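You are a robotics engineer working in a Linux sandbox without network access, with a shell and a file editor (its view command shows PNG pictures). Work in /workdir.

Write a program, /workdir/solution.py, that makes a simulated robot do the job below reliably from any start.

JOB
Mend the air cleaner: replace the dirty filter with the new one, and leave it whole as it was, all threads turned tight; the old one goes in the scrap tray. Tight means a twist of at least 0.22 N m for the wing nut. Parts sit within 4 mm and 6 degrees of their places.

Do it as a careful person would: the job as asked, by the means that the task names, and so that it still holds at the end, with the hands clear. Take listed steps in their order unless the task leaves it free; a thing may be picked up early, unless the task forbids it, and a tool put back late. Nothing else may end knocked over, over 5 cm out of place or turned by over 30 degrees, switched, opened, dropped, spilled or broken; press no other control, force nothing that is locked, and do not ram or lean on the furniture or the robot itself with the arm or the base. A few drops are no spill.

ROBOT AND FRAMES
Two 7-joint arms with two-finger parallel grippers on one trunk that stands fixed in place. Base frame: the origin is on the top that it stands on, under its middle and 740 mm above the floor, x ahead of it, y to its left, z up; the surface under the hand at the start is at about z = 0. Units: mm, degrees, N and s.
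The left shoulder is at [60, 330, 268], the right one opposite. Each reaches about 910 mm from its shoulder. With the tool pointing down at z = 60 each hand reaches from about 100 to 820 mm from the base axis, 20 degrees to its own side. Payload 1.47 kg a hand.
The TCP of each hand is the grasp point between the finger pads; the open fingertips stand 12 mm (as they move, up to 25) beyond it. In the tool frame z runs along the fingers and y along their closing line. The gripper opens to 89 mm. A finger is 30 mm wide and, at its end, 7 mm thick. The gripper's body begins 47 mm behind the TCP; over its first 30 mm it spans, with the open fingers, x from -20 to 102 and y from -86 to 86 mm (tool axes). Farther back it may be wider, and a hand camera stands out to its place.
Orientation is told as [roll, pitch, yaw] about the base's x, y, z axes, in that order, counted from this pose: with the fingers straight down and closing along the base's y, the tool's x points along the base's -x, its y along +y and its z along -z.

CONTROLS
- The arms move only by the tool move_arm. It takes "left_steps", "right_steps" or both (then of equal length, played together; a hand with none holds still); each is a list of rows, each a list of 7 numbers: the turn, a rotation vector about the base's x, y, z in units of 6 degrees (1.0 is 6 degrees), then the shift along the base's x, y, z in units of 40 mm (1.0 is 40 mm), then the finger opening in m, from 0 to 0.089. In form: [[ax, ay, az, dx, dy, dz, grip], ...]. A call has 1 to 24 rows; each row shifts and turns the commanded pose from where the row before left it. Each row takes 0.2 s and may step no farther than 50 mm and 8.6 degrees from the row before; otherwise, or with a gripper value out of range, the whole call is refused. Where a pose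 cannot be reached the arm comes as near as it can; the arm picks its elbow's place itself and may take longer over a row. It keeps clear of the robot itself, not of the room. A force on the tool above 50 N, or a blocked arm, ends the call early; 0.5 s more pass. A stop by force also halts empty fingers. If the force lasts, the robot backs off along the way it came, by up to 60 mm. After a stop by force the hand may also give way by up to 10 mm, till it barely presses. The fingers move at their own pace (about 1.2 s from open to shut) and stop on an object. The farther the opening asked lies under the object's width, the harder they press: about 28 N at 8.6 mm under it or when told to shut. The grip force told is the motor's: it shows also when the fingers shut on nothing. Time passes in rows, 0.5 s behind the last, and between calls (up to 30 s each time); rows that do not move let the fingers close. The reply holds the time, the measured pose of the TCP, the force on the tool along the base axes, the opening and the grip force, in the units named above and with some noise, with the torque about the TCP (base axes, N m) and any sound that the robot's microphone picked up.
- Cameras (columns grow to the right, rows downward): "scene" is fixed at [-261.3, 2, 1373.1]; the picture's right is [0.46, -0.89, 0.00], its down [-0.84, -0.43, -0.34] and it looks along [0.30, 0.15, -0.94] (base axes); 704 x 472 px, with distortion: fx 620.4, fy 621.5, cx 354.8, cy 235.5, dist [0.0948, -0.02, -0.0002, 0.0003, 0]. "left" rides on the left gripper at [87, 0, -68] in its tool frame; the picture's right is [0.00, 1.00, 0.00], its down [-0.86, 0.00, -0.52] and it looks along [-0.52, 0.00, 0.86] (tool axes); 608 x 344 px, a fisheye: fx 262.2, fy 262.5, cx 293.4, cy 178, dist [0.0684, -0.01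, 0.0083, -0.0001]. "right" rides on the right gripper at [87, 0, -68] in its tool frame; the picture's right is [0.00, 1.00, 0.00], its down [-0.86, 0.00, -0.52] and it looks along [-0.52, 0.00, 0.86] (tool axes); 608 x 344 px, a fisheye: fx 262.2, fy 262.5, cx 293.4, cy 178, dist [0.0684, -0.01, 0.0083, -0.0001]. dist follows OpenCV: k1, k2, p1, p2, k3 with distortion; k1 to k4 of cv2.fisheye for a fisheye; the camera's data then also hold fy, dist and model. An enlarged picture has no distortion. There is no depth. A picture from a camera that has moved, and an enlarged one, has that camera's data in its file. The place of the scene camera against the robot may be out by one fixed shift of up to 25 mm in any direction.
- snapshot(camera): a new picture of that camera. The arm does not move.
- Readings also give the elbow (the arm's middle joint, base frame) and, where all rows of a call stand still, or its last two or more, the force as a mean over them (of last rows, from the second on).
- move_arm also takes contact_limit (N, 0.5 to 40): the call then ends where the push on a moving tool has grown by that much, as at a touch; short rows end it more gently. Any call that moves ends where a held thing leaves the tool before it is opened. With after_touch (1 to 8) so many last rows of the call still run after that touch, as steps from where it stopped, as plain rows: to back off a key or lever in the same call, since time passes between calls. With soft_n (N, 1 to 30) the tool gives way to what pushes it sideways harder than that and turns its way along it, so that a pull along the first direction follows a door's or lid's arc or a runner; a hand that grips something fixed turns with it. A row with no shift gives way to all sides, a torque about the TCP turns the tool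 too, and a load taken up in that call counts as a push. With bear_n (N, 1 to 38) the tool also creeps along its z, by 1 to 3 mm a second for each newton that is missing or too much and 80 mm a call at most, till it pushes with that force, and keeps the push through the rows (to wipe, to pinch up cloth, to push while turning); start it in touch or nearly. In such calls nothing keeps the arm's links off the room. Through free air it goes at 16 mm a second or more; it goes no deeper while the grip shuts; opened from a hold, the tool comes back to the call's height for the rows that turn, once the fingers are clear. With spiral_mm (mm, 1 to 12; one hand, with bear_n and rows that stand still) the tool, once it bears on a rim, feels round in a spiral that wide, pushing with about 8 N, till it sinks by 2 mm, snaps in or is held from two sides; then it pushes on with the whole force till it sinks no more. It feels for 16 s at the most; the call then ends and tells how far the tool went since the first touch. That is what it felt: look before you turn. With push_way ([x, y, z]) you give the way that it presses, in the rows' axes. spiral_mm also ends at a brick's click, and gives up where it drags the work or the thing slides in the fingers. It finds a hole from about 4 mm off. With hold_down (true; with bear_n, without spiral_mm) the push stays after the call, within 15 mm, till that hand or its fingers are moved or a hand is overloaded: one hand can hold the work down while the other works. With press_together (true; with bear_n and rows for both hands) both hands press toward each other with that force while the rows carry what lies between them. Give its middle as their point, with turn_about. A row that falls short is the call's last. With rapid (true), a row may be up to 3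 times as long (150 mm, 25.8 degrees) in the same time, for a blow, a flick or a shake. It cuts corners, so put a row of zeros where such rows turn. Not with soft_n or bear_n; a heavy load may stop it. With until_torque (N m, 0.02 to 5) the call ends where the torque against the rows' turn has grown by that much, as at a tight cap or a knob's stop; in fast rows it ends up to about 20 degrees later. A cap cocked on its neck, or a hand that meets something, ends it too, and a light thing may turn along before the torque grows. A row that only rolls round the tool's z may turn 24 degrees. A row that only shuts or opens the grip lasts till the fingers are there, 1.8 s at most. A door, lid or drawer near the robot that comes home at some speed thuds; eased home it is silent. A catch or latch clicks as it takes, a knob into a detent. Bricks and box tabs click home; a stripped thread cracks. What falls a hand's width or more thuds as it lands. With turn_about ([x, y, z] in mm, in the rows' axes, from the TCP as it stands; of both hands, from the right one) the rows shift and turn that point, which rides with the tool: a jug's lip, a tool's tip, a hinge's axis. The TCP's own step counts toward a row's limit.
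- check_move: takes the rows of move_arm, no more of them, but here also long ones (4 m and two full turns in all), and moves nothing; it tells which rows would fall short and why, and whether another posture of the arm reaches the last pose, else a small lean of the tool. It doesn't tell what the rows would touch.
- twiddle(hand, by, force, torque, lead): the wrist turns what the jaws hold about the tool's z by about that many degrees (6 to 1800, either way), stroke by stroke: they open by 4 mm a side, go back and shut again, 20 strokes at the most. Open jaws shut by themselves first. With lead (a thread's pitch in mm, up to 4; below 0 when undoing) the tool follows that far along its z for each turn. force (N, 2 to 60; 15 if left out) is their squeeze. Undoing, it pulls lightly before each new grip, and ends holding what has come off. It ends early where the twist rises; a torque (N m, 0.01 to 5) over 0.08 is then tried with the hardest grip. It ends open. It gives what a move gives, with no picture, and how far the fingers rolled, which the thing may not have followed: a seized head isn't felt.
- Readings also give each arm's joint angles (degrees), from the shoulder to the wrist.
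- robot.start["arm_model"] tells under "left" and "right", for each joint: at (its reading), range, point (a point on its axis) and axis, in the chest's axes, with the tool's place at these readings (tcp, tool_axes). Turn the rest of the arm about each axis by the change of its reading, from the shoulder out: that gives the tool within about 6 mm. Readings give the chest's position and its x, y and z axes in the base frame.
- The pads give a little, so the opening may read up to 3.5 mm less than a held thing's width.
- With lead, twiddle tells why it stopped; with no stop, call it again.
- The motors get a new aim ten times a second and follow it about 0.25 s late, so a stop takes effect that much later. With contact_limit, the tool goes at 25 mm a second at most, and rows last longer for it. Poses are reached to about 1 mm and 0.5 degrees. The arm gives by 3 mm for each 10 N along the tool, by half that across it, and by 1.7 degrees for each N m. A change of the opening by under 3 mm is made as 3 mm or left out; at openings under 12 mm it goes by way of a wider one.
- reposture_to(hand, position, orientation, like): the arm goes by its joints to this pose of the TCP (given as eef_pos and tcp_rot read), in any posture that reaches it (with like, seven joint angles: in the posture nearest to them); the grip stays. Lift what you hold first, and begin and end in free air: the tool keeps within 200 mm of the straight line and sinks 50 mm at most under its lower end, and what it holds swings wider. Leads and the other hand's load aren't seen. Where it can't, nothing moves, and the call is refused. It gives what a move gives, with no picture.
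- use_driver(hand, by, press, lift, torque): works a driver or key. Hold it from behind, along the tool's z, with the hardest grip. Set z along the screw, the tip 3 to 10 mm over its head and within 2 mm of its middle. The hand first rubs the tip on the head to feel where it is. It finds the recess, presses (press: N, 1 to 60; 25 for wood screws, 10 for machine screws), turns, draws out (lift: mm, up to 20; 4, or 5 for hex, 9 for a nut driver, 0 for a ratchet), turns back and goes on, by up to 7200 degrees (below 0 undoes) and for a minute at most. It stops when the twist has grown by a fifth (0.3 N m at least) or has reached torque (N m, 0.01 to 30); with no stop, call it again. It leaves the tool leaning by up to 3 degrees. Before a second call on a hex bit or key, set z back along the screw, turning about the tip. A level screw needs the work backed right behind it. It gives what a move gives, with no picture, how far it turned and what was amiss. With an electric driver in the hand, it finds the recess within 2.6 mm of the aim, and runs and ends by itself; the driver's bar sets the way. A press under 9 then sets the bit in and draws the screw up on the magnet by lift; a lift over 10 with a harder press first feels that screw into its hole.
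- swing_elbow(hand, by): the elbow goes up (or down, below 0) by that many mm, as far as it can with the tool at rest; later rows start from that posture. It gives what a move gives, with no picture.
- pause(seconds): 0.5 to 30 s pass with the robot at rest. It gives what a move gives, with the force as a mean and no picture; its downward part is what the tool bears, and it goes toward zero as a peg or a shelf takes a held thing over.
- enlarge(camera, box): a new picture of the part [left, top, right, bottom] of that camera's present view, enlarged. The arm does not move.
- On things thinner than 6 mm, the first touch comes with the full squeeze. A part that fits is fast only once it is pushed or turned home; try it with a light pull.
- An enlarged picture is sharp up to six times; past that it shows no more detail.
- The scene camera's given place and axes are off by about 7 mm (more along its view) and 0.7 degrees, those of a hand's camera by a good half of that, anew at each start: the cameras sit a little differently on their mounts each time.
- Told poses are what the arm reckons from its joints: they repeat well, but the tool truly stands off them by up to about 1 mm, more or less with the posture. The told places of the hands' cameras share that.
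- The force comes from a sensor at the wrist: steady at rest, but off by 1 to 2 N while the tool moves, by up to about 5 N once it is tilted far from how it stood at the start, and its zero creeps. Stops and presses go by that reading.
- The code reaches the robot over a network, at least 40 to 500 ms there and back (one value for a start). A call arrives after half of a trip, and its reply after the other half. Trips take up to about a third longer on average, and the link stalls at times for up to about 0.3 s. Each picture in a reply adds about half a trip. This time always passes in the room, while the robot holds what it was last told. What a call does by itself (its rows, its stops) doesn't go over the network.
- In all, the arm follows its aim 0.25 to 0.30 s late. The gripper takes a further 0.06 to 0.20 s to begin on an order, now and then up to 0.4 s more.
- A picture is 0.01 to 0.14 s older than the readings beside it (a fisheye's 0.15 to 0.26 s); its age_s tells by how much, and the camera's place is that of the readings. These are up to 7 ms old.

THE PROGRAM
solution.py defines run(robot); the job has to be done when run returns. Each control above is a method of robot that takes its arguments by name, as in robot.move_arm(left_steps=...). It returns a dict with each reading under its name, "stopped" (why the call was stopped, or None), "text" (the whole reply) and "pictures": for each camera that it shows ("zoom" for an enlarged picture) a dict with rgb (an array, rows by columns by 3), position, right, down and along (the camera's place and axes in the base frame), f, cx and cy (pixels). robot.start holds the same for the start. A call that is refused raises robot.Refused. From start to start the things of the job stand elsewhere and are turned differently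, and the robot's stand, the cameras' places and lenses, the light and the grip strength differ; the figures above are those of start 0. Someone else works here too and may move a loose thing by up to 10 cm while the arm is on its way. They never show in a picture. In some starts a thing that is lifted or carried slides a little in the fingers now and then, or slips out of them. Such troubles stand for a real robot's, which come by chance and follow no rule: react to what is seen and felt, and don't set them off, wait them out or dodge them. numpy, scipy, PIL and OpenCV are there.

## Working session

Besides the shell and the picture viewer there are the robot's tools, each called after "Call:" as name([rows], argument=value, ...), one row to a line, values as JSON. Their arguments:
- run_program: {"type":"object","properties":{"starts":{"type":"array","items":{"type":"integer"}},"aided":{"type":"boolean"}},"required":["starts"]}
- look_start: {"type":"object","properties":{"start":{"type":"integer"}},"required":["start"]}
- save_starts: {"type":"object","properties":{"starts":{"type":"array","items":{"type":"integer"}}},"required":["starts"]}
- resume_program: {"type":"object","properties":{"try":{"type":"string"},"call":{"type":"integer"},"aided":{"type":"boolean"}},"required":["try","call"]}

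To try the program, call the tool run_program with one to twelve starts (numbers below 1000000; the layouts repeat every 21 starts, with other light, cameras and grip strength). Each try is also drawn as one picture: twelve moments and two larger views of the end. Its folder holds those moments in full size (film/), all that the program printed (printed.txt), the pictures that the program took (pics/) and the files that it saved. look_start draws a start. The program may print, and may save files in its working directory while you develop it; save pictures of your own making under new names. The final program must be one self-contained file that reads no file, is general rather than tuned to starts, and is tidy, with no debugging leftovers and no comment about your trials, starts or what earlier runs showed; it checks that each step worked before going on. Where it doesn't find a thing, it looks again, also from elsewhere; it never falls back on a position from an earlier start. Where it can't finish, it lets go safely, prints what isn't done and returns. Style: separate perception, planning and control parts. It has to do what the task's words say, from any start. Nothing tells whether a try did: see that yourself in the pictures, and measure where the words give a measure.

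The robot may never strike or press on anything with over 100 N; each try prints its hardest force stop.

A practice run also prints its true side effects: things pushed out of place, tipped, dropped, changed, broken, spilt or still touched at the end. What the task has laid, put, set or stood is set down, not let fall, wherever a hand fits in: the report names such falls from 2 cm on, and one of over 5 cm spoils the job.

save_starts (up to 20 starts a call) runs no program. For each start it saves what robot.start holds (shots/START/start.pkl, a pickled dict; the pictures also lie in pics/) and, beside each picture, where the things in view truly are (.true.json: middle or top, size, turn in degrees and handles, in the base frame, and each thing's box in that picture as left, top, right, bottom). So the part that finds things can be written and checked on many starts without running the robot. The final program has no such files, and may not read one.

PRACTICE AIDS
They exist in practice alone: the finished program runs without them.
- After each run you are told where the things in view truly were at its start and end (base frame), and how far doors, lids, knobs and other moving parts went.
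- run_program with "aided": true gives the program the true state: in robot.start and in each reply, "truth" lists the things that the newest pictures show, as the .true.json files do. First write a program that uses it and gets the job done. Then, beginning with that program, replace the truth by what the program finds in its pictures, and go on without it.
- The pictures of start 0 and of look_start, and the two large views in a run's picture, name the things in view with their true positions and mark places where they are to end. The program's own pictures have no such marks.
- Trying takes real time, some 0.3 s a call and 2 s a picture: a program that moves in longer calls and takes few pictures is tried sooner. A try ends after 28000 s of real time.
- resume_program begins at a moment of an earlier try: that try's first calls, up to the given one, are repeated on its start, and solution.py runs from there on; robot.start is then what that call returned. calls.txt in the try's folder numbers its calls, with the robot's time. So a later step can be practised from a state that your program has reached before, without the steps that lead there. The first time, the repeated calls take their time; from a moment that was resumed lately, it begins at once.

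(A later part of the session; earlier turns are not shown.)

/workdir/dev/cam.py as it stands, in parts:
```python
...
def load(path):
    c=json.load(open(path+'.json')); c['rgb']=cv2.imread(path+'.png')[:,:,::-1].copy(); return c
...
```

```bash
cd /workdir; cat dev/lib0.py; cat dev/kin.py; cat dev/m.py; cat solution.py
```

```text
import numpy as np, cv2
from scipy.spatial.transform import Rotation as Rot
R0=np.diag([-1.,1.,-1.])
def rot_of(rpy): return Rot.from_euler('xyz',rpy,degrees=True).as_matrix()@R0
def rpy_of(R): return Rot.from_matrix(R@R0).as_euler('xyz',degrees=True)
class Arm:
    def __init__(s,W,side):
        s.W=W; s.side=side; s.grip=min(0.089,W.last[side+'_finger_gap']/1000+0.0003)
    @property
    def pos(s): return np.array(s.W.last[s.side+'_eef_pos'],float)
    @property
    def R(s): return rot_of(s.W.last[s.side+'_tcp_rot'])
    def rows(s,p=None,rpy=None,grip=None,step=30,turn=8,p0=None,Rs=None):
        p0=s.pos if p0 is None else p0; Rs=s.R if Rs is None else Rs
        d=np.zeros(3) if p is None else np.array(p,float)-p0
        rv=np.zeros(3) if rpy is None else np.degrees(Rot.from_matrix(rot_of(rpy)@Rs.T).as_rotvec())
        n=max(1,int(np.ceil(max(np.linalg.norm(d)/step,np.linalg.norm(rv)/turn))))
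        g=s.grip if grip is None else grip/1000
        return [[*map(float,rv/n/6),*map(float,d/n/40),g]]*n
    def run(s,rows,**kw):
        for i in range(0,len(rows),24):
            r=s.W.call('move_arm',**{s.side+'_steps':rows[i:i+24]},**kw)
            s.grip=rows[-1][6]
            if r['stopped']: break
        s.show(); return r
    def show(s):
        r=s.W.last; h=s.side
        print(h,'t',r['clock'],'pos',r[h+'_eef_pos'],'rot',r[h+'_tcp_rot'],'F',r[h+'_contact_force'],'T',r[h+'_wrist_torque'],'gap',r[h+'_finger_gap'],r[h+'_gripper_force'],'q',r[h+'_joint angles'],'STOP' if r['stopped'] else '',r['stopped'] or '',r.get('sound',''))
    def go(s,p=None,rpy=None,grip=None,step=30,turn=8,**kw):
        return s.run(s.rows(p,rpy,grip,step,turn),**kw)
    def by(s,d,**kw): return s.go(s.pos+np.array(d,float),**kw)
class World:
    def __init__(s,robot):
        s.robot=robot; s.last=robot.start; s.L=Arm(s,'left'); s.R=Arm(s,'right')
    def call(s,name,**kw):
        r=getattr(s.robot,name)(**kw)
        if 'left_eef_pos' in r: s.last=r
        return r
import sys
def project(c,P):
    P=np.asarray(P,float); A=np.array([c['right'],c['down'],c['along']],float)
    q=(P-np.array(c['position']))@A.T
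    z=np.maximum(q[...,2],1e-6); x=q[...,0]/z; y=q[...,1]/z
    m=c.get('model'); d=c.get('dist')
    if m=='fisheye':
        r=np.hypot(q[...,0],q[...,1]); th=np.arctan2(r,q[...,2]); t2=th*th
        s=th*(1+t2*(d[0]+t2*(d[1]+t2*(d[2]+t2*d[3]))))/np.maximum(r,1e-9); x=q[...,0]*s; y=q[...,1]*s
    return np.stack([c['cx']+c['f']*x,c['cy']+c.get('fy',c['f'])*y],-1)
FISH=dict(f=262.2,fy=262.5,cx=293.4,cy=178.,dist=[0.0684,-0.01,0.0083,-0.0001],model='fisheye')
def cam_of(arm):
    R=arm.R
    return dict(FISH,position=arm.pos+R@np.array([87,0,-68.]),right=R@np.array([0,1.,0]),down=R@np.array([-.8557,0,-.5175]),along=R@np.array([-.5175,0,.8557]))
def zoom(arm,P,half):
    c=cam_of(arm); u,v=project(c,P); h=max(half*262/np.linalg.norm(np.array(P)-c['position']),20)
    box=[int(max(0,u-h)),int(max(0,v-h)),int(min(607,u+h)),int(min(343,v+h))]
    r=arm.W.robot.enlarge(camera=arm.side,box=box); print('zoom',box,r['text']); return r
def truth(r,*names):
    t=r.get('truth',[]); t=t['things'] if isinstance(t,dict) else t
    for x in t:
        if not names or any(n in x['name'] for n in names): print('   ',{k:v for k,v in x.items() if k!='box'})
def roll(arm,deg,dz=0,step=24,grip=None,**kw):
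    n=int(np.ceil(abs(deg)/step)); g=arm.grip if grip is None else grip/1000
    return arm.run([[0,0,deg/n/6,0,0,dz/n/40,g]]*n,**kw)
def jaws(arm,mm): return arm.run([[0,0,0,0,0,0,mm/1000]])
def chk(arm,*poses,grip=60):
    rows=[]; p=arm.pos; R=arm.R
    for P,rpy in poses:
        Rn=rot_of(rpy); rv=np.degrees(Rot.from_matrix(Rn@R.T).as_rotvec())
        rows.append([*map(float,rv/6),*map(float,(np.array(P)-p)/40),grip/1000]); p=np.array(P,float); R=Rn
    t=arm.W.robot.check_move(**{arm.side+'_steps':rows})['text']
    print('  chk',poses[-1],'->',t.replace('\n',' ')[:260])
def repos(arm,p,rpy,like=None):
    try:
        kw={} if like is None else dict(like=[float(v) for v in like])
        r=arm.W.call('reposture_to',hand=arm.side,position=[float(v) for v in p],orientation=[float(v) for v in rpy],**kw); arm.show(); print('   elbow',r[arm.side+'_elbow'])
    except arm.W.robot.Refused as e: print('refused',e)
def fine(arm,p,rpy,tol=0.25,n=3,**kw):
    arm.go(p,rpy,**kw)
    for i in range(n):
        if np.linalg.norm(arm.pos-np.array(p))<tol: break
        arm.go(p,rpy)
def still(arm,n=3): return arm.run([[0,0,0,0,0,0,arm.grip]]*n)
import numpy as np, pickle
from scipy.spatial.transform import Rotation as Rot
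from scipy.optimize import least_squares
R0=np.diag([-1.,1.,-1.])
def rot_of(rpy): return Rot.from_euler('xyz',rpy,degrees=True).as_matrix()@R0
def rpy_of(R): return Rot.from_matrix(R@R0).as_euler('xyz',degrees=True)
S=pickle.load(open('/workdir/shots/0/start.pkl','rb'))
def fk(side,q,S=S):
    m=S['arm_model'][side]; R=np.eye(3); t=np.zeros(3); pts=[]
    for a,p,ax,v in zip(m['at'],m['point'],m['axis'],q):
        p=np.array(p); ax=np.array(ax)/np.linalg.norm(ax); pts.append(R@p+t)
        Rj=Rot.from_rotvec(ax*np.radians(v-a)).as_matrix()
        t=t+R@(p-Rj@p); R=R@Rj
    c=np.array(S['chest position'])
    return R@np.array(m['tcp'])+t+c, R@np.array(m['tool_axes']).T, np.array(pts)+c
def ik(side,p,rpy,like,w=(1,1,1,.1,.1,.1,.1)):
    Rt=rot_of(rpy); rg=np.array(S['arm_model'][side]['range'])
    def f(q):
        a,R,_=fk(side,q)
        return np.r_[a-p,np.degrees(Rot.from_matrix(R@Rt.T).as_rotvec())*5,0.01*np.array(w)*(q-like)]
    r=least_squares(f,np.clip(like,rg[:,0]+.1,rg[:,1]-.1),bounds=(rg[:,0],rg[:,1]))
    return r.x.round(1),np.linalg.norm(r.fun[:6]).round(2)
if __name__=='__main__':
    np.set_printoptions(precision=1,suppress=True)
    a,R,pts=fk('right',[155.9,-27.6,-77.0,137.5,-34.2,53.9,-168.1]); print(a,rpy_of(R))
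    for p,y,like in [((300,560,300),0,[-140,0,95,110,0,70,140]),((250,560,300),45,[-140,0,95,110,0,70,140]),((330,560,330),45,[-140,-10,95,110,0,70,140]),((200,600,300),60,[-120,0,60,110,0,70,140]),((330,580,330),45,[-100,10,60,110,0,70,140])]:
        q,e=ik('left',np.array(p),[0,0,y],np.array(like,float)); print(p,y,q,e); print(fk('left',q)[2][[2,3,4]])
    for y in (60,0,-90,-180):
        q,e=ik('right',np.array([157,170,110]),[0,0,y],np.array([79,10,0,110,0,60,-101-y],float)); print(y,q,e,fk('right',q)[2][[3,4]])
    for y in (0,-45,-90,-135,-180,90):
        q,e=ik('left',np.array([190,120,50]),[0,0,y],np.array([58,10,0,150,0,30,(-122+y+180)%360-180],float)); print(y,q,e,fk('left',q)[2][[3,4]])
import sys,glob,cv2,numpy as np,os
# montage: m.py run pattern-or-numbers... 
run=sys.argv[1]
d=sorted(glob.glob(f'/workdir/runs/{run}*'))[-1] if not os.path.isdir(run) else run
fs=sorted(glob.glob(d+'/pics/*.png'),key=lambda f:int(os.path.basename(f).split('_')[0]))
args=sys.argv[2:]; W=400; cols=3
for a in list(args):
    if a.startswith('w='): W=int(a[2:]); args.remove(a)
    if a.startswith('c='): cols=int(a[2:]); args.remove(a)
sel=[]
for a in args:
    if a.isdigit(): sel+=[f for f in fs if int(os.path.basename(f).split('_')[0])==int(a)]
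    elif '-' in a and a.replace('-','').isdigit():
        lo,hi=map(int,a.split('-')); sel+=[f for f in fs if lo<=int(os.path.basename(f).split('_')[0])<=hi]
    else: sel+=[f for f in fs if a in f]
if not args: sel=[f for f in fs if '000_' not in f]
ims=[]
for f in sel:
    im=cv2.imread(f); h,w=im.shape[:2]; im=cv2.resize(im,(W,int(h*W/w)),interpolation=cv2.INTER_AREA)
    cv2.putText(im,os.path.basename(f)[:-4],(4,16),0,.55,(0,255,255),1); ims.append(im)
rows=[]
for i in range(0,len(ims),cols):
    r=ims[i:i+cols]; H=max(x.shape[0] for x in r)
    r=[np.pad(x,((0,H-x.shape[0]),(0,0),(0,0))) for x in r]+[np.zeros((H,W,3),np.uint8)]*(cols-len(r)); rows.append(np.hstack(r))
cv2.imwrite('/workdir/dev/v.png',np.vstack(rows)); print(d,len(ims))
import numpy as np, cv2
from scipy.spatial.transform import Rotation as Rot
R0=np.diag([-1.,1.,-1.])
def rot_of(rpy): return Rot.from_euler('xyz',rpy,degrees=True).as_matrix()@R0
def rpy_of(R): return Rot.from_matrix(R@R0).as_euler('xyz',degrees=True)
class Arm:
    def __init__(s,W,side):
        s.W=W; s.side=side; s.grip=min(0.089,W.last[side+'_finger_gap']/1000+0.0003)
    @property
    def pos(s): return np.array(s.W.last[s.side+'_eef_pos'],float)
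    @property
    def R(s): return rot_of(s.W.last[s.side+'_tcp_rot'])
    def rows(s,p=None,rpy=None,grip=None,step=30,turn=8,p0=None,Rs=None):
        p0=s.pos if p0 is None else p0; Rs=s.R if Rs is None else Rs
        d=np.zeros(3) if p is None else np.array(p,float)-p0
        rv=np.zeros(3) if rpy is None else np.degrees(Rot.from_matrix(rot_of(rpy)@Rs.T).as_rotvec())
        n=max(1,int(np.ceil(max(np.linalg.norm(d)/step,np.linalg.norm(rv)/turn))))
        g=s.grip if grip is None else grip/1000
        return [[*map(float,rv/n/6),*map(float,d/n/40),g]]*n
    def run(s,rows,**kw):
        for i in range(0,len(rows),24):
            r=s.W.call('move_arm',**{s.side+'_steps':rows[i:i+24]},**kw)
            s.grip=rows[-1][6]
            if r['stopped']: break
        s.show(); return r
    def show(s):
        r=s.W.last; h=s.side
        print(h,'t',r['clock'],'pos',r[h+'_eef_pos'],'rot',r[h+'_tcp_rot'],'F',r[h+'_contact_force'],'T',r[h+'_wrist_torque'],'gap',r[h+'_finger_gap'],r[h+'_gripper_force'],'q',r[h+'_joint angles'],'STOP' if r['stopped'] else '',r['stopped'] or '',r.get('sound',''))
    def go(s,p=None,rpy=None,grip=None,step=30,turn=8,**kw):
        return s.run(s.rows(p,rpy,grip,step,turn),**kw)
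    def by(s,d,**kw): return s.go(s.pos+np.array(d,float),**kw)
class World:
    def __init__(s,robot):
        s.robot=robot; s.last=robot.start; s.L=Arm(s,'left'); s.R=Arm(s,'right')
    def call(s,name,**kw):
        r=getattr(s.robot,name)(**kw)
        if 'left_eef_pos' in r: s.last=r
        return r
import sys
def project(c,P):
    P=np.asarray(P,float); A=np.array([c['right'],c['down'],c['along']],float)
    q=(P-np.array(c['position']))@A.T
    z=np.maximum(q[...,2],1e-6); x=q[...,0]/z; y=q[...,1]/z
    m=c.get('model'); d=c.get('dist')
    if m=='fisheye':
        r=np.hypot(q[...,0],q[...,1]); th=np.arctan2(r,q[...,2]); t2=th*th
        s=th*(1+t2*(d[0]+t2*(d[1]+t2*(d[2]+t2*d[3]))))/np.maximum(r,1e-9); x=q[...,0]*s; y=q[...,1]*s
    return np.stack([c['cx']+c['f']*x,c['cy']+c.get('fy',c['f'])*y],-1)
FISH=dict(f=262.2,fy=262.5,cx=293.4,cy=178.,dist=[0.0684,-0.01,0.0083,-0.0001],model='fisheye')
def cam_of(arm):
    R=arm.R
    return dict(FISH,position=arm.pos+R@np.array([87,0,-68.]),right=R@np.array([0,1.,0]),down=R@np.array([-.8557,0,-.5175]),along=R@np.array([-.5175,0,.8557]))
def zoom(arm,P,half):
    c=cam_of(arm); u,v=project(c,P); h=max(half*262/np.linalg.norm(np.array(P)-c['position']),20)
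    box=[int(max(0,u-h)),int(max(0,v-h)),int(min(607,u+h)),int(min(343,v+h))]
    r=arm.W.robot.enlarge(camera=arm.side,box=box); print('zoom',box,r['text']); return r
def truth(r,*names):
    t=r.get('truth',[]); t=t['things'] if isinstance(t,dict) else t
    for x in t:
        if not names or any(n in x['name'] for n in names): print('   ',{k:v for k,v in x.items() if k!='box'})
def roll(arm,deg,dz=0,step=24,grip=None,**kw):
    n=int(np.ceil(abs(deg)/step)); g=arm.grip if grip is None else grip/1000
    return arm.run([[0,0,deg/n/6,0,0,dz/n/40,g]]*n,**kw)
def jaws(arm,mm): return arm.run([[0,0,0,0,0,0,mm/1000]])
def chk(arm,*poses,grip=60):
    rows=[]; p=arm.pos; R=arm.R
    for P,rpy in poses:
        Rn=rot_of(rpy); rv=np.degrees(Rot.from_matrix(Rn@R.T).as_rotvec())
        rows.append([*map(float,rv/6),*map(float,(np.array(P)-p)/40),grip/1000]); p=np.array(P,float); R=Rn
    t=arm.W.robot.check_move(**{arm.side+'_steps':rows})['text']
    print('  chk',poses[-1],'->',t.replace('\n',' ')[:260])
def repos(arm,p,rpy,like=None):
    try:
        kw={} if like is None else dict(like=[float(v) for v in like])
        r=arm.W.call('reposture_to',hand=arm.side,position=[float(v) for v in p],orientation=[float(v) for v in rpy],**kw); arm.show(); print('   elbow',r[arm.side+'_elbow'])
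    except arm.W.robot.Refused as e: print('refused',e)
def fine(arm,p,rpy,tol=0.25,n=3,**kw):
    arm.go(p,rpy,**kw)
    for i in range(n):
        if np.linalg.norm(arm.pos-np.array(p))<tol: break
        arm.go(p,rpy)
def still(arm,n=3): return arm.run([[0,0,0,0,0,0,arm.grip]]*n)
def run(robot):
    W=World(robot); R=W.R; L=W.L
    repos(L,[-130,600,520],[0,0,100],[-128,-20,0,105,0,90,150])
    R.go([330,0,400],[0,0,0]); robot.snapshot(camera='right')
    R.go([330,-150,400],[0,0,-90]); robot.snapshot(camera='right')
    R.go([330,0,400],[0,0,-180]); robot.snapshot(camera='right')
    R.go([200,100,280],[0,0,-180]); 
    def view(p,yaw,rv=(0,0,0),big=False):
        R.go(p,rpy_of(Rot.from_rotvec(rv,degrees=True).as_matrix()@rot_of([0,0,yaw]))); still(R,1)
        zoom(R,[157,170,100],36)
        if big: zoom(R,[157,170,65],120)
    view([157,170,280],-180,big=True)
    view([157,170,200],-180,big=True)
    view([157,170,150],-180,big=True)
    view([120,170,165],-180,(0,-25,0))
    view([190,170,150],-180,(0,20,0),big=True)
    view([157,140,150],-180,(25,0,0),big=True)
    view([190,100,200],-180,big=True)
    view([157,170,200],-90,big=True)
    view([157,170,150],-90)
    view([157,170,150],-45)
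    view([157,170,150],0,big=True)
    view([200,170,220],0,big=True)
    view([170,140,150],0,(25,0,0))
    view([180,170,150],0,(0,20,0))
    view([200,100,220],-90)
    view([157,120,140],-90,(-30,0,0),big=True)
```

```bash
cd /workdir; cat dev/t2.py dev/t3.py dev/t4.py; for f in 13 14 15 16; do echo "--- e$f"; cat dev/e$f.py; done; ls runs; ls shots/0 shots/0/pics
```

```text
exec(open('/workdir/dev/t.py').read())
cam=Camera(); cam.correction=MOUNT0; cam.table_colour=np.array([.25,.38])
m,C,V=pickle.load(open('dev/ba3.pkl','rb'))
N=[13,17,22,27,30,35,39,44,48,52,55,60,64,68,72,75]
views=[mkview(runpic('018',n),cam) for n in N]
def lines(th):
    wing=th[7:].reshape(-1,2)
    L=[ring(th[0],th[1],40),ring(th[2],th[3],60),ring(th[4],th[5],60)]
    for side in (-1,1):
        for y in (-th[6],th[6]):
            w=np.vstack([a+(b-a)*k for a,b in zip(wing[:-1],wing[1:]) for k in np.linspace(0.1,.9,7)])
            t=np.vstack([(b-a) for a,b in zip(wing[:-1],wing[1:]) for k in range(7)])
            L.append((np.c_[side*w[:,0],np.full(len(w),y),w[:,1]],np.c_[side*t[:,0],0*t[:,0],t[:,1]]))
    P=[];T=[]
    for l in L:
        if isinstance(l,tuple): P.append(l[0]);T.append(l[1])
        else: P.append(l[:-1]); T.append(np.c_[-l[:-1,1],l[:-1,0],0*l[:-1,0]])
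    T=np.vstack(T); return np.vstack(P),T/np.linalg.norm(T,axis=1)[:,None]
th0=np.r_[3.35,12,7.5,11.8,7.75,0,2.0,np.ravel([(7.6, 2.7), (12.2, 3.2), (22.6, 11.8), (23, 13), (23, 21.2), (21.2, 23.9),(15.2, 23.9), (5.8, 12)])]
th=th0.copy(); poses=[upright(c+[0,0,94.12],90.1) for _,c in V]
P,T=lines(th); vis=[]
class S: points=P; tangents=np.arange(len(P)); solid=staticmethod(NUT.solid)
for v,p in zip(views,poses): vis.append(v.visible_edges(S,p)[1])
for sig in (3,3,2.5,2,2,2,1.6,1.6,1.6):
    P,T=lines(th); tg=[]
    for v,p,i in zip(views,poses,vis):
        u,n=v.outline(p.apply(P[i]),T[i]@p.r.T); d,w=v.edges_near(u,n,sig); tg.append((u+d[:,None]*n,n,np.sqrt(w/(w+.25))))
    def f(th):
        P,_=lines(th); return np.concatenate([((v.project(p.apply(P[i]))-t[0])*t[1]).sum(1)*t[2] for v,p,i,t in zip(views,poses,vis,tg)]+[(th-th0)/.2])
    th=least_squares(f,th,max_nfev=3).x
print(th[:7],th[7:].reshape(-1,2).tolist().__repr__()[:0],np.round(th[7:].reshape(-1,2),1).tolist())
for v,p in zip(views,poses):
    s=fit(NUT,p,v,LEVEL); s2=fit(NUT,s.pose,v,FREE); print((s.pose.p-p.p).round(2),(s2.pose.p-p.p).round(2),round(s2.pose.tilt,1),round(s2.quality,2))
exec(open('/workdir/dev/t.py').read())
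V=[]
for s in range(21):
    cam=Camera(); cam.table_colour=np.array([.2,.33]); v=mkview(loadpic(f'shots/{s}/pics/000_right'),cam)
    T={t['name']:t for t in json.load(open(f'shots/{s}/pics/000_right.true.json'))['things']}; t=T['air cleaner leaflet']
    V.append((v,upright([*t['centre'][:2],0],t['yaw']+90)))
for rx in (30,40,50,56,62,70,80,96):
  row=[]
  for rz in (255,260,265,270):
    sh=Shape('l',[np.array([(-96, -210, 0), (-96, 210, 0), (rx, 210, rz), (rx, -210, rz), (-96, -210, 0)], float)],lambda p: np.zeros(p.shape[:-1], bool))
    row.append(np.mean([fit(sh,p,v,np.array([4,4,2,.5,.5,1]),8).quality for v,p in V[::2]]))
  print(rx,np.round(row,2))
exec(open('/workdir/dev/t.py').read())
cam=Camera(); cam.correction=MOUNT0
ims=[]
for run,n in (('011',230),('012',296),('018',6)):
    v=mkview(runpic(run,n),cam); us=np.arange(-100,100,.25); vs=np.arange(-60,35,.25); U,W=np.meshgrid(us,vs)
    uv=v.project(v.tool.apply(np.stack([np.full_like(U,15),U,W],-1))).astype(np.float32); im=cv2.remap(v.rgb[:,:,::-1].copy(),uv,None,cv2.INTER_CUBIC); im=(255*(im/255.)**.5).astype(np.uint8)
    for u in range(0,800,40):
        for w in range(0,380,40): cv2.circle(im,(u,w),1,(0,255,0) if (u!=400 and w!=240) else (0,0,255),-1)
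    ims.append(im)
sheet(ims,1,800)
--- e13
def run(robot):
    W=World(robot); R=W.R; L=W.L; R.grip=0.0
    def say(r): print('    >',' | '.join(l for l in r['text'].split('\n') if not l.startswith(('left_','right_','chest','clock','right joints'))))
    import io,contextlib
    for k in range(26):
        with contextlib.redirect_stdout(io.StringIO()):
            R.run([[0,0,0,0,0,0,.056]]*2+[[0,0,22.5/6,0,0,0,.056]]*8+[[0,0,0,0,0,0,0]])
            r=R.run([[0,0,-15/6,0,0,-0.5/12/40,0]]*12,until_torque=0.12)
        print(k,end=' '); R.show()
        if r['stopped']: break
    say(r)
    still(R)
    t=zoom(R,[157,170,100],35); truth(t,'nut')
    for i in range(22):
        r=R.run([[0,0,-2/6,0,0,0,0]]*2+[[0,0,0,0,0,0,0]]*2); say(r)
        if r['right_finger_gap']<40: break
    t=zoom(R,[157,170,100],35); truth(t,'nut')
--- e14
def run(robot):
    W=World(robot); R=W.R; L=W.L; R.grip=0.0
    def say(r):
        s=' | '.join(l for l in r['text'].split('\n') if not l.startswith(('left_','right_','chest','clock','right joints')))
        if s: print('    >',s)
    def nut(): truth(robot.snapshot(camera='right'),'nut')
    jaws(R,58); R.go([157.3,169.6,123],[0,0,-90]); jaws(R,0); still(R); zoom(R,[157,170,105],35)
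    for i in range(6):
        r=R.run([[0,0,5/6,0,0,0,0]]*2+[[0,0,0,0,0,0,0]]*2); say(r); nut()
    roll(R,20); nut()
    for i in range(30):
        r=R.run([[0,0,-2.5/6,0,0,0,0]]*2+[[0,0,0,0,0,0,0]]*2); say(r); nut()
        if r['right_finger_gap']>25: break
    t=zoom(R,[157,170,100],35)
--- e15
def run(robot):
    W=World(robot); R=W.R; L=W.L
    repos(L,[-150,600,520],[0,0,100],[-128,-20,0,105,0,90,150])
    R.go([230,0,330],[0,0,-90]); R.go([157,170,200],[0,0,-180]); R.go([157,170,160],[0,0,-180])
    g=R.grip
    print('x steps .2')
    for i in range(8): R.run([[0,0,0,.2/40,0,0,g]])
    print('z steps -.3')
    for i in range(8): R.run([[0,0,0,0,0,-.3/40,g]])
    print('z steps in 12 rows')
    for i in range(4): R.run([[0,0,0,0,0,-.5/12/40,g]]*12)
    print('z steps in 12 rolling rows')
    for i in range(4): R.run([[0,0,(1-i%2*2)*15/6,0,0,-.5/12/40,g]]*12)
    print('out and back')
    for i in range(5):
        R.run([[0,0,0,20/40,-20/40,10/40,g]]*3); R.run([[0,0,0,-20/40,20/40,-10/40,g]]*3); 
    print('down and up')
    for i in range(4):
        R.run([[0,0,0,0,0,20/40,g]]*3); R.run([[0,0,0,0,0,-20/40,g]]*3); still(R)
    print('slow')
    for i in range(3):
        R.run([[0,0,0,0,0,20/40,g]]*1); R.run([[0,0,0,0,0,-2/40,g]]*10,contact_limit=3)
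--- e16
def run(robot):
    W=World(robot); R=W.R; L=W.L
    repos(L,[-130,600,520],[0,0,100],[-128,-20,0,105,0,90,150])
    R.go([330,0,400],[0,0,0]); robot.snapshot(camera='right')
    R.go([330,-150,400],[0,0,-90]); robot.snapshot(camera='right')
    R.go([330,0,400],[0,0,-180]); robot.snapshot(camera='right')
    R.go([200,100,280],[0,0,-180]); 
    def view(p,yaw,rv=(0,0,0),big=False):
        R.go(p,rpy_of(Rot.from_rotvec(rv,degrees=True).as_matrix()@rot_of([0,0,yaw]))); still(R,1)
        zoom(R,[157,170,100],36)
        if big: zoom(R,[157,170,65],120)
    view([157,170,280],-180,big=True)
    view([157,170,200],-180,big=True)
    view([157,170,150],-180,big=True)
    view([120,170,165],-180,(0,-25,0))
    view([190,170,150],-180,(0,20,0),big=True)
    view([157,140,150],-180,(25,0,0),big=True)
    view([190,100,200],-180,big=True)
    view([157,170,200],-90,big=True)
    view([157,170,150],-90)
    view([157,170,150],-45)
    view([157,170,150],0,big=True)
    view([200,170,220],0,big=True)
    view([170,140,150],0,(25,0,0))
    view([180,170,150],0,(0,20,0))
    view([200,100,220],-90)
    view([157,120,140],-90,(-30,0,0),big=True)
003_start0
004_start0
005_start0
006_start0
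007_start0
008_start0
009_start0
010_start0
011_start0
012_start0
013_start0
014_start0
015_start0
016_start0
017_start0
018_start0
shots/0:
pics
start.pkl

shots/0/pics:
000_left.json
000_left.png
000_left.true.json
000_right.json
000_right.png
000_right.true.json
000_scene.json
000_scene.png
000_scene.true.json
```

View /workdir/start0/pics/000_scene.png

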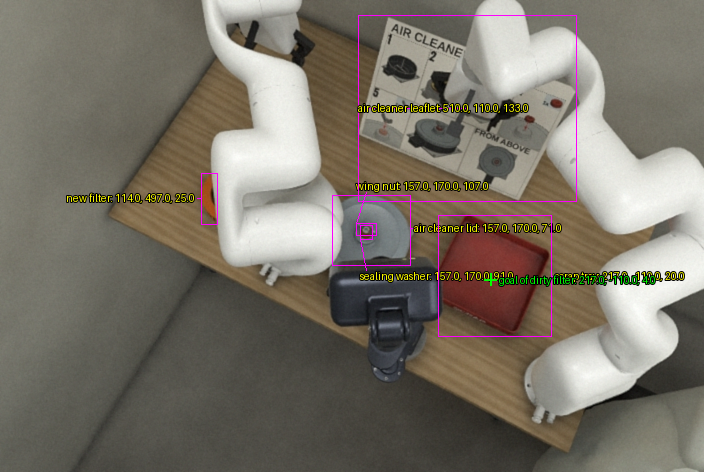

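View /workdir/dev/scenes0.png

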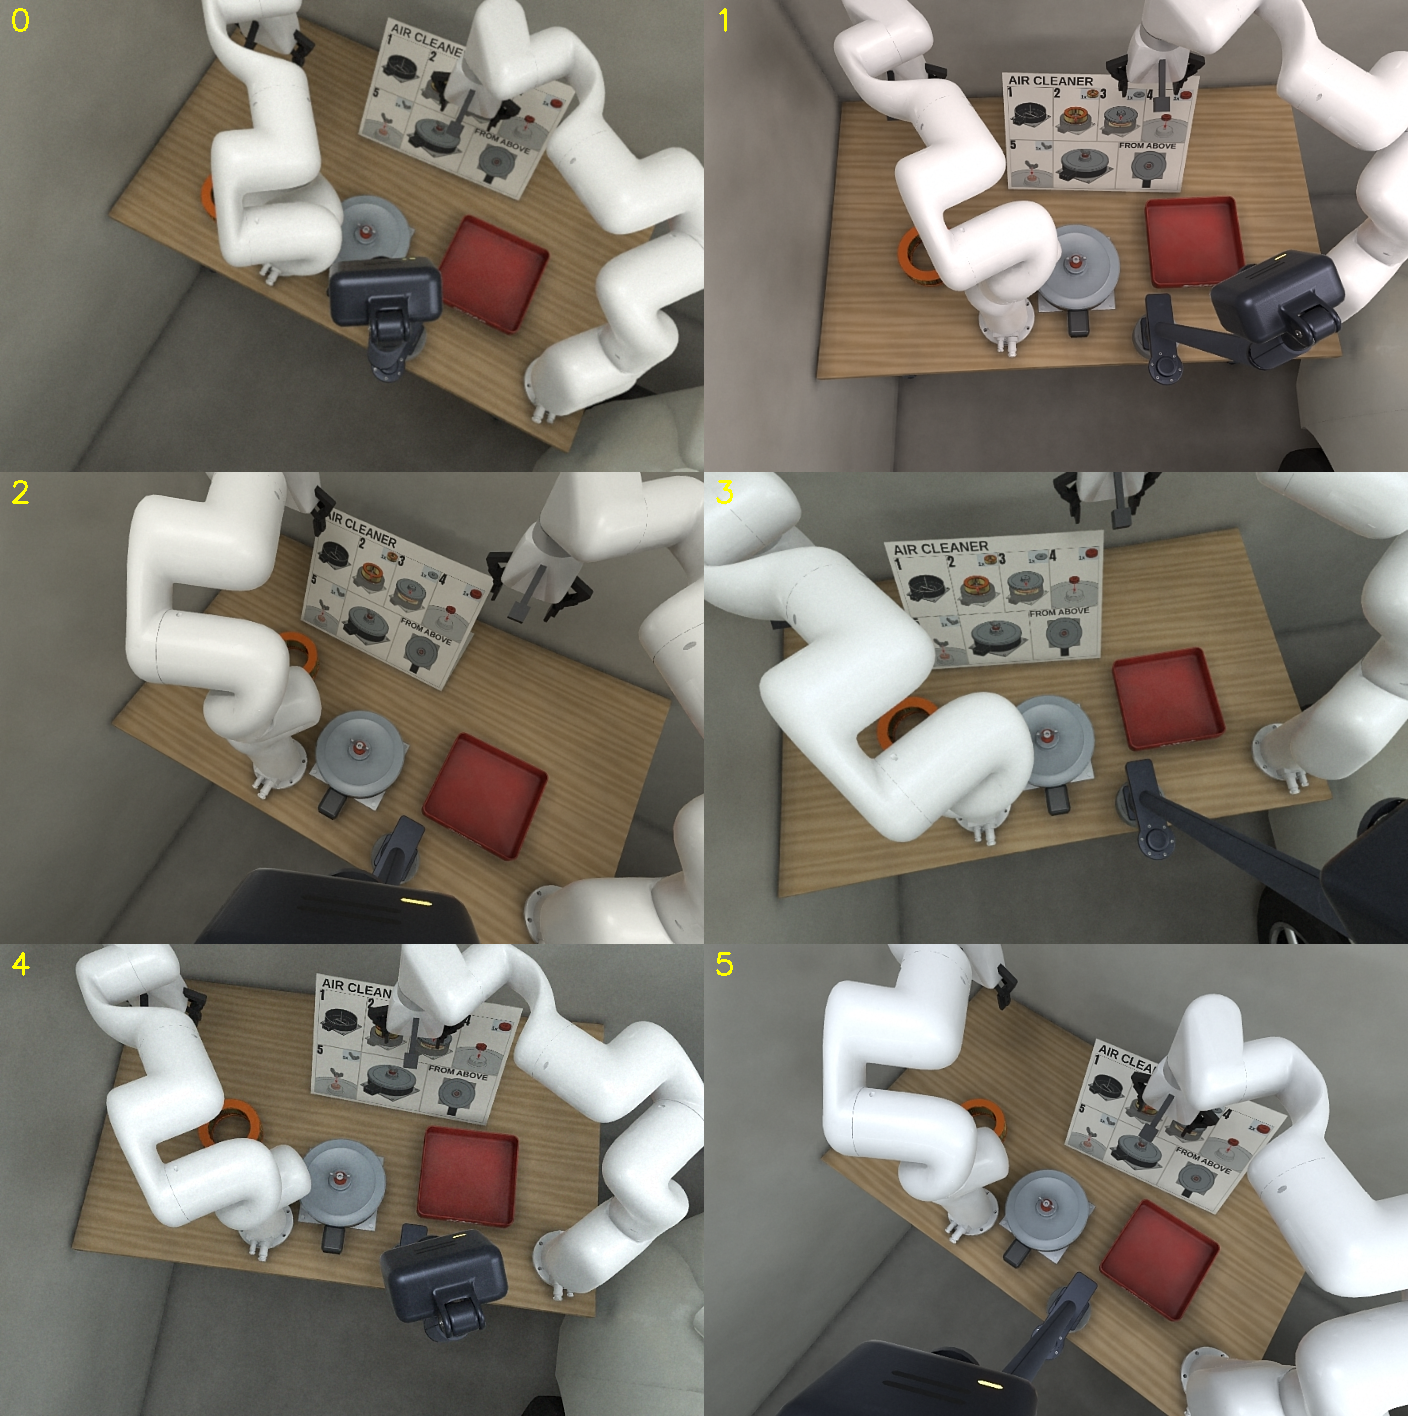

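```bash
cd /workdir; for f in 7 8 9 10 11 12; do echo "--- e$f"; cat dev/e$f.py; done; python3 -c "
import pickle
S=pickle.load(open('shots/0/start.pkl','rb'))
print(S.keys()); print(S['arm_model']); print(S['text'])
print({k:(v if k!='rgb' else v.shape) for k,v in S['pictures']['right'].items()})
"
```

```text
--- e7
def run(robot):
    W=World(robot); R=W.R; L=W.L; R.grip=0.03
    for k in range(20):
        jaws(R,56); roll(R,-180); jaws(R,30); roll(R,180,dz=.5)
        f0=W.last['right_contact_force'][2]
        r=R.run([[0,0,0,0,0,1.5/40,R.grip]]+[[0,0,0,0,0,0,R.grip]]*2); f1=r['right_contact_force'][2]
        print('stroke',k,'pull',f0,f1)
        if f1>-1.5: break
        R.run([[0,0,0,0,0,-1.5/40,R.grip]])
    r=zoom(R,[157,170,112],35); truth(r,'nut','wash','lid')
    R.by([0,0,15],contact_limit=5)
    r=zoom(R,[157,170,115],35); truth(r,'nut','wash','lid')
--- e8
def run(robot):
    W=World(robot); R=W.R; L=W.L; R.grip=0.03
    R.go([300,-50,160],[0,0,-90]); R.go([340,-270,60],[0,0,-90]); 
    R.go([340,-270,36],[0,0,-90])
    r=R.by([0,0,-14],step=1,contact_limit=3); still(R)
    jaws(R,60); R.by([0,0,40]); r=zoom(R,[340,-270,12],40); truth(r,'nut')
    R.go([420,-280,60],[0,0,-90])
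    for g in (89,60,40,20,0):
        jaws(R,g); R.go([420,-280,32],[0,0,-90]); R.by([0,0,-24],step=1,contact_limit=3); still(R); R.by([0,0,15])
    jaws(R,42)
    R.go([400,-250,160],[0,0,-90]); R.go([200,100,160],[0,0,-160]); R.go([157,170,140],[0,0,-160])
    r=zoom(R,[157,170,95],30)
    R.go([157,170,112.5],[0,0,-160],contact_limit=5); jaws(R,20); still(R)
    r=zoom(R,[157,170,92],30)
    R.by([0,0,25],contact_limit=8)
    r=zoom(R,[157,170,105],35); truth(r,'wash')
    R.go([300,-50,160],[0,0,-160]); R.go([340,-340,60],[0,0,-160]); R.go([340,-340,33],[0,0,-160])
    r=R.by([0,0,-12],step=1,contact_limit=3); still(R)
    jaws(R,60); R.by([0,0,40]); r=zoom(R,[340,-340,5],40); truth(r,'wash')
    R.go([340,-250,160],[0,0,-160]); R.go([200,100,160],[0,0,-160]); R.go([157,170,140],[0,0,-160])
    r=zoom(R,[157,170,86],35)
    R.go([157,170,98],[0,0,-160],contact_limit=5); jaws(R,20); still(R)
    r=zoom(R,[157,170,86],35)
    R.by([0,0,65],contact_limit=12); still(R)
    r=robot.snapshot(camera='right'); truth(r,'lid','filter')
    R.go([330,-100,165],[0,0,-160]); R.go([500,-290,120],[0,0,-160]); R.go([500,-290,52],[0,0,-160])
    r=R.by([0,0,-16],step=1,contact_limit=3); still(R)
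    jaws(R,80); R.by([0,0,80]); r=robot.snapshot(camera='right'); truth(r,'lid')
    R.go([330,-100,180],[0,0,-160]); R.go([157,170,180],[0,0,-160])
    r=robot.snapshot(camera='right'); truth(r)
    zoom(R,[157,170,50],130)
    zoom(R,[157,170,80],40)
--- e9
def run(robot):
    W=World(robot); R=W.R; L=W.L
    R.go([280,60,230],[0,0,-160])
    r=W.call('swing_elbow',hand='right',by=100); R.show(); print(r['right_elbow'],r['text'][-400:])
    repos(R,[280,60,230],[0,0,-160],[60,0,0,115,0,65,40])
    r=W.call('swing_elbow',hand='right',by=100); R.show(); print(r['right_elbow'])
    R.go([157,170,180],[0,0,-180],grip=42)
    r=W.call('swing_elbow',hand='right',by=100); R.show(); print(r['right_elbow'])
    R.go([157,170-59,110],[0,0,-180])
    robot.snapshot(camera='right')
    R.go([157,170-59,65],[0,0,-180],contact_limit=5); jaws(R,0); still(R)
    robot.snapshot(camera='right')
    R.by([0,0,105],contact_limit=10); still(R)
    r=robot.snapshot(camera='right'); truth(r,'filter')
    R.go([217,-110-59,170],[0,0,-180]);R.go([217,-110-59,70],[0,0,-180])
    r=R.by([0,0,-24],step=1,contact_limit=3); still(R)
    jaws(R,45); R.by([0,0,80]); r=robot.snapshot(camera='right'); truth(r,'filter')
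    R.go([230,0,180],[0,0,-180]);R.go([157,170,160],[0,0,-180])
    zoom(R,[157,170,50],130)
    R.go([230,170,120],[0,-25,-180])
    zoom(R,[157,170,40],70)
    R.go([300,-50,250],[0,0,-180])
    L.go([100,600,400],[0,0,60])
    repos(L,[114,560,200],[0,0,-90],[-77,-40,0,150,0,70,13])
    robot.snapshot(camera='left')
    for y in (0,-90,-180):
        chk(L,((114,556,50),[0,0,y]))
--- e10
def run(robot):
    W=World(robot); R=W.R; L=W.L
    R.go([400,-280,250],[0,0,-180])
    B=np.array([60,330.]); F=np.array([114,497.]); C=np.array([157,170.])
    def pol(az,r,z): return [B[0]+r*np.cos(np.radians(az)),B[1]+r*np.sin(np.radians(az)),z]
    az=np.degrees(np.arctan2(*(F-B)[::-1])); r=np.linalg.norm(F-B)+57.5
    L.go(pol(az,r,100),[0,0,az-90],grip=40); robot.snapshot(camera='left')
    L.go(pol(az,r,60),[0,0,az-90],contact_limit=5); jaws(L,0)
    L.by([0,0,120]); still(L); t=robot.snapshot(camera='left'); truth(t,'new')
    az2=np.degrees(np.arctan2(*(C-B)[::-1])); r2=np.linalg.norm(C-B)+57.5
    for a in np.linspace(az,az2,6)[1:]: L.go(pol(a,260 if a!=az2 else r2,180),[0,0,a-90])
    t=robot.snapshot(camera='left'); truth(t,'new')
    L.go(pol(az2,r2,100),[0,0,az2-90],contact_limit=5)
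    t=robot.snapshot(camera='left'); truth(t,'new')
    L.by([0,0,-30],step=1.5,contact_limit=4); still(L)
    jaws(L,34); t=robot.snapshot(camera='left'); truth(t,'new')
    L.by([0,0,110]); t=robot.snapshot(camera='left'); truth(t,'new')
    for a,rr,z in ((-30,290,260),(10,330,380),(60,330,500),(100,330,550),(135,370,550)): L.go(pol(a,rr,z),[0,0,a-90])
    R.go([500,-289,110],[0,0,-180],grip=64); zoom(R,[501,-289,31],40)
    R.go([501,-289,46],[0,0,-180],contact_limit=5); jaws(R,0);zoom(R,[501,-289,31],40)
    R.by([0,0,120]); R.go([330,-200,170],[0,0,-180]); R.go([220,0,170],[0,0,-180]); R.go([157,170,165],[0,0,-180])
    t=robot.snapshot(camera='right'); truth(t,'lid')
    R.go([157,170,135],[0,0,-180],contact_limit=4)
    R.by([0,0,-40],step=2,contact_limit=4); still(R)
    t=zoom(R,[157,170,86],40); truth(t,'lid')
--- e11
def run(robot):
    W=World(robot); R=W.R; L=W.L
    jaws(R,64); R.by([0,0,60]); R.go([300,-100,160],[0,0,-180],grip=44)
    R.go([342,-339,70],[0,0,-180]); R.go([342,-339,27],[0,0,-180],contact_limit=4); jaws(R,0)
    t=zoom(R,[342,-339,9],30); truth(t,'wash')
    R.by([0,0,120]); R.go([230,0,150],[0,0,-180])
    repos(R,[230,0,150],[0,0,-180],[63,-18,0,145,0,50,63])
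    R.go([157,170,140],[0,0,-180])
    t=zoom(R,[157,170,110],30); truth(t,'wash')
    R.by([0,0,-32],step=1.5,contact_limit=3); still(R)
    t=zoom(R,[157,170,95],30); truth(t,'wash')
    jaws(R,40); R.by([0,0,40]); R.go([300,-100,160],[0,0,-180],grip=62)
    R.go([340,-269,70],[0,0,-89]); R.go([340,-269,28],[0,0,-89],contact_limit=4); jaws(R,0)
    t=zoom(R,[340,-269,12],35); truth(t,'nut')
    R.by([0,0,120]); R.go([230,0,150],[0,0,-20])
    repos(R,[230,0,150],[0,0,0],[63,-18,0,145,0,50,-117])
    R.go([157,170,145],[0,0,0])
    t=zoom(R,[157,170,112],35); truth(t,'nut')
--- e12
def run(robot):
    W=World(robot); R=W.R; L=W.L; R.grip=0.0
    def say(r): print('    >',' | '.join(l for l in r['text'].split('\n') if not l.startswith(('left_','right_','chest','clock','right joints'))))
    truth(robot.start,'nut','lid','new')
    R.go([158,169,137],[0,0,0])
    r=R.by([0,0,-14],step=1,contact_limit=3); t=zoom(R,[157,170,105],35); truth(t,'nut')
    r=R.run([[0,0,0,0,0,0,0]]*6,bear_n=5,soft_n=1); say(r); t=zoom(R,[157,170,105],35); truth(t,'nut')
    r=R.run([[0,0,-15/6,0,0,0,0]]*12,bear_n=5,soft_n=1); say(r); t=zoom(R,[157,170,105],35); truth(t,'nut')
    r=R.by([0,0,5],step=1,contact_limit=7); still(R); say(r); t=zoom(R,[157,170,105],35); truth(t,'nut')
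dict_keys(['stopped', 'text', 'clock', 'left_eef_pos', 'left_tcp_rot', 'left_contact_force', 'left_wrist_torque', 'left_finger_gap', 'left_gripper_force', 'left_joint angles', 'left_elbow', 'right_eef_pos', 'right_tcp_rot', 'right_contact_force', 'right_wrist_torque', 'right_finger_gap', 'right_gripper_force', 'right_joint angles', 'right_elbow', 'chest position', 'chest axes', 'pictures', 'arm_model'])
{'left': {'at': [-49.86, -41.46, 15.25, 124.69, 10.04, 95.66, 142.65], 'range': [[-175.0, 175.0], [-116.0, 118.0], [-175.0, 175.0], [-3.0, 181.0], [-175.0, 175.0], [-95.0, 178.0], [-175.0, 175.0]], 'point': [[60.0, 330.0, 0.0], [60.0, 330.0, 0.0], [-65.1, 181.7, 219.6], [-30.0, 201.8, 253.2], [243.3, 393.0, 362.9], [243.3, 393.0, 362.9], [303.7, 439.1, 265.9]], 'axis': [[0.0, 0.0, -1.0], [-0.7645, 0.6447, 0.0], [0.4268, 0.5061, -0.7494], [-0.6104, 0.7727, 0.1742], [-0.7915, -0.6031, -0.0988], [-0.6061, 0.7954, 0.0007], [0.0003, -0.0006, 1.0]], 'slides': [False, False, False, False, False, False, False], 'tcp': [303.7, 439.2, 116.1], 'tool_axes': [[-1.0, 0.0007, 0.0003], [0.0007, 1.0, 0.0006], [-0.0003, 0.0006, -1.0]]}, 'right': {'at': [48.34, 7.28, 2.69, 91.77, -0.32, 80.97, -128.89], 'range': [[-175.0, 175.0], [-116.0, 118.0], [-175.0, 175.0], [-3.0, 181.0], [-175.0, 175.0], [-95.0, 178.0], [-175.0, 175.0]], 'point': [[60.0, -330.0, 0.0], [60.0, -330.0, 0.0], [84.7, -302.3, 290.7], [117.4, -261.8, 284.0], [338.0, 10.5, 306.8], [338.0, 10.5, 306.8], [385.7, 69.6, 209.7]], 'axis': [[0.0, 0.0, 1.0], [-0.7471, 0.6648, 0.0], [0.0842, 0.0947, 0.9919], [-0.7772, 0.6292, 0.006], [0.6207, 0.7682, -0.1571], [-0.7778, 0.6285, 0.0004], [-0.0004, 0.0001, -1.0]], 'slides': [False, False, False, False, False, False, False], 'tcp': [385.7, 69.7, 59.9], 'tool_axes': [[-1.0, 0.001, 0.0004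], [0.001, 1.0, 0.0001], [-0.0004, 0.0001, -1.0]]}}
clock: 0.0
left_eef_pos: [303.7, 439.2, 384.1]
left_tcp_rot: [0.0, 0.0, 0.0]
left_contact_force: [0.0, 0.0, 0.0]
left_wrist_torque: [0.0, 0.0, 0.0]
left_finger_gap: 88.7
left_gripper_force: 0.1
left_joint angles: [-49.9, -41.5, 15.3, 124.7, 10.0, 95.7, 142.7]
left_elbow: [-30.1, 201.9, 521.0]
right_eef_pos: [385.7, 69.9, 328.0]
right_tcp_rot: [0.0, 0.0, -0.1]
right_contact_force: [0.0, 0.0, 0.0]
right_wrist_torque: [0.0, 0.0, 0.0]
right_finger_gap: 88.7
right_gripper_force: 0.0
right_joint angles: [48.3, 7.3, 2.7, 91.8, -0.3, 81.0, -128.9]
right_elbow: [117.1, -261.9, 551.9]
chest position: [-0.1, 0.0, 267.8]
chest axes: [[1.0, 0.0, 0.0], [0.0, 1.0, 0.0], [0.0, 0.0, 1.0]]
{'position': array([299. ,  68.9, 395. ]), 'right': array([1.6e-03, 1.0e+00, 7.0e-04]), 'down': array([ 0.8557, -0.0017,  0.5174]), 'along': array([ 5.174e-01, -2.000e-04, -8.557e-01]), 'f': 262.2, 'cx': 293.4, 'cy': 178.0, 'fy': 262.5, 'dist': array([ 0.0684, -0.01  ,  0.0083, -0.0001]), 'model': 'fisheye', 'age_s': 0.227, 'rgb': (344, 608, 3)}
```

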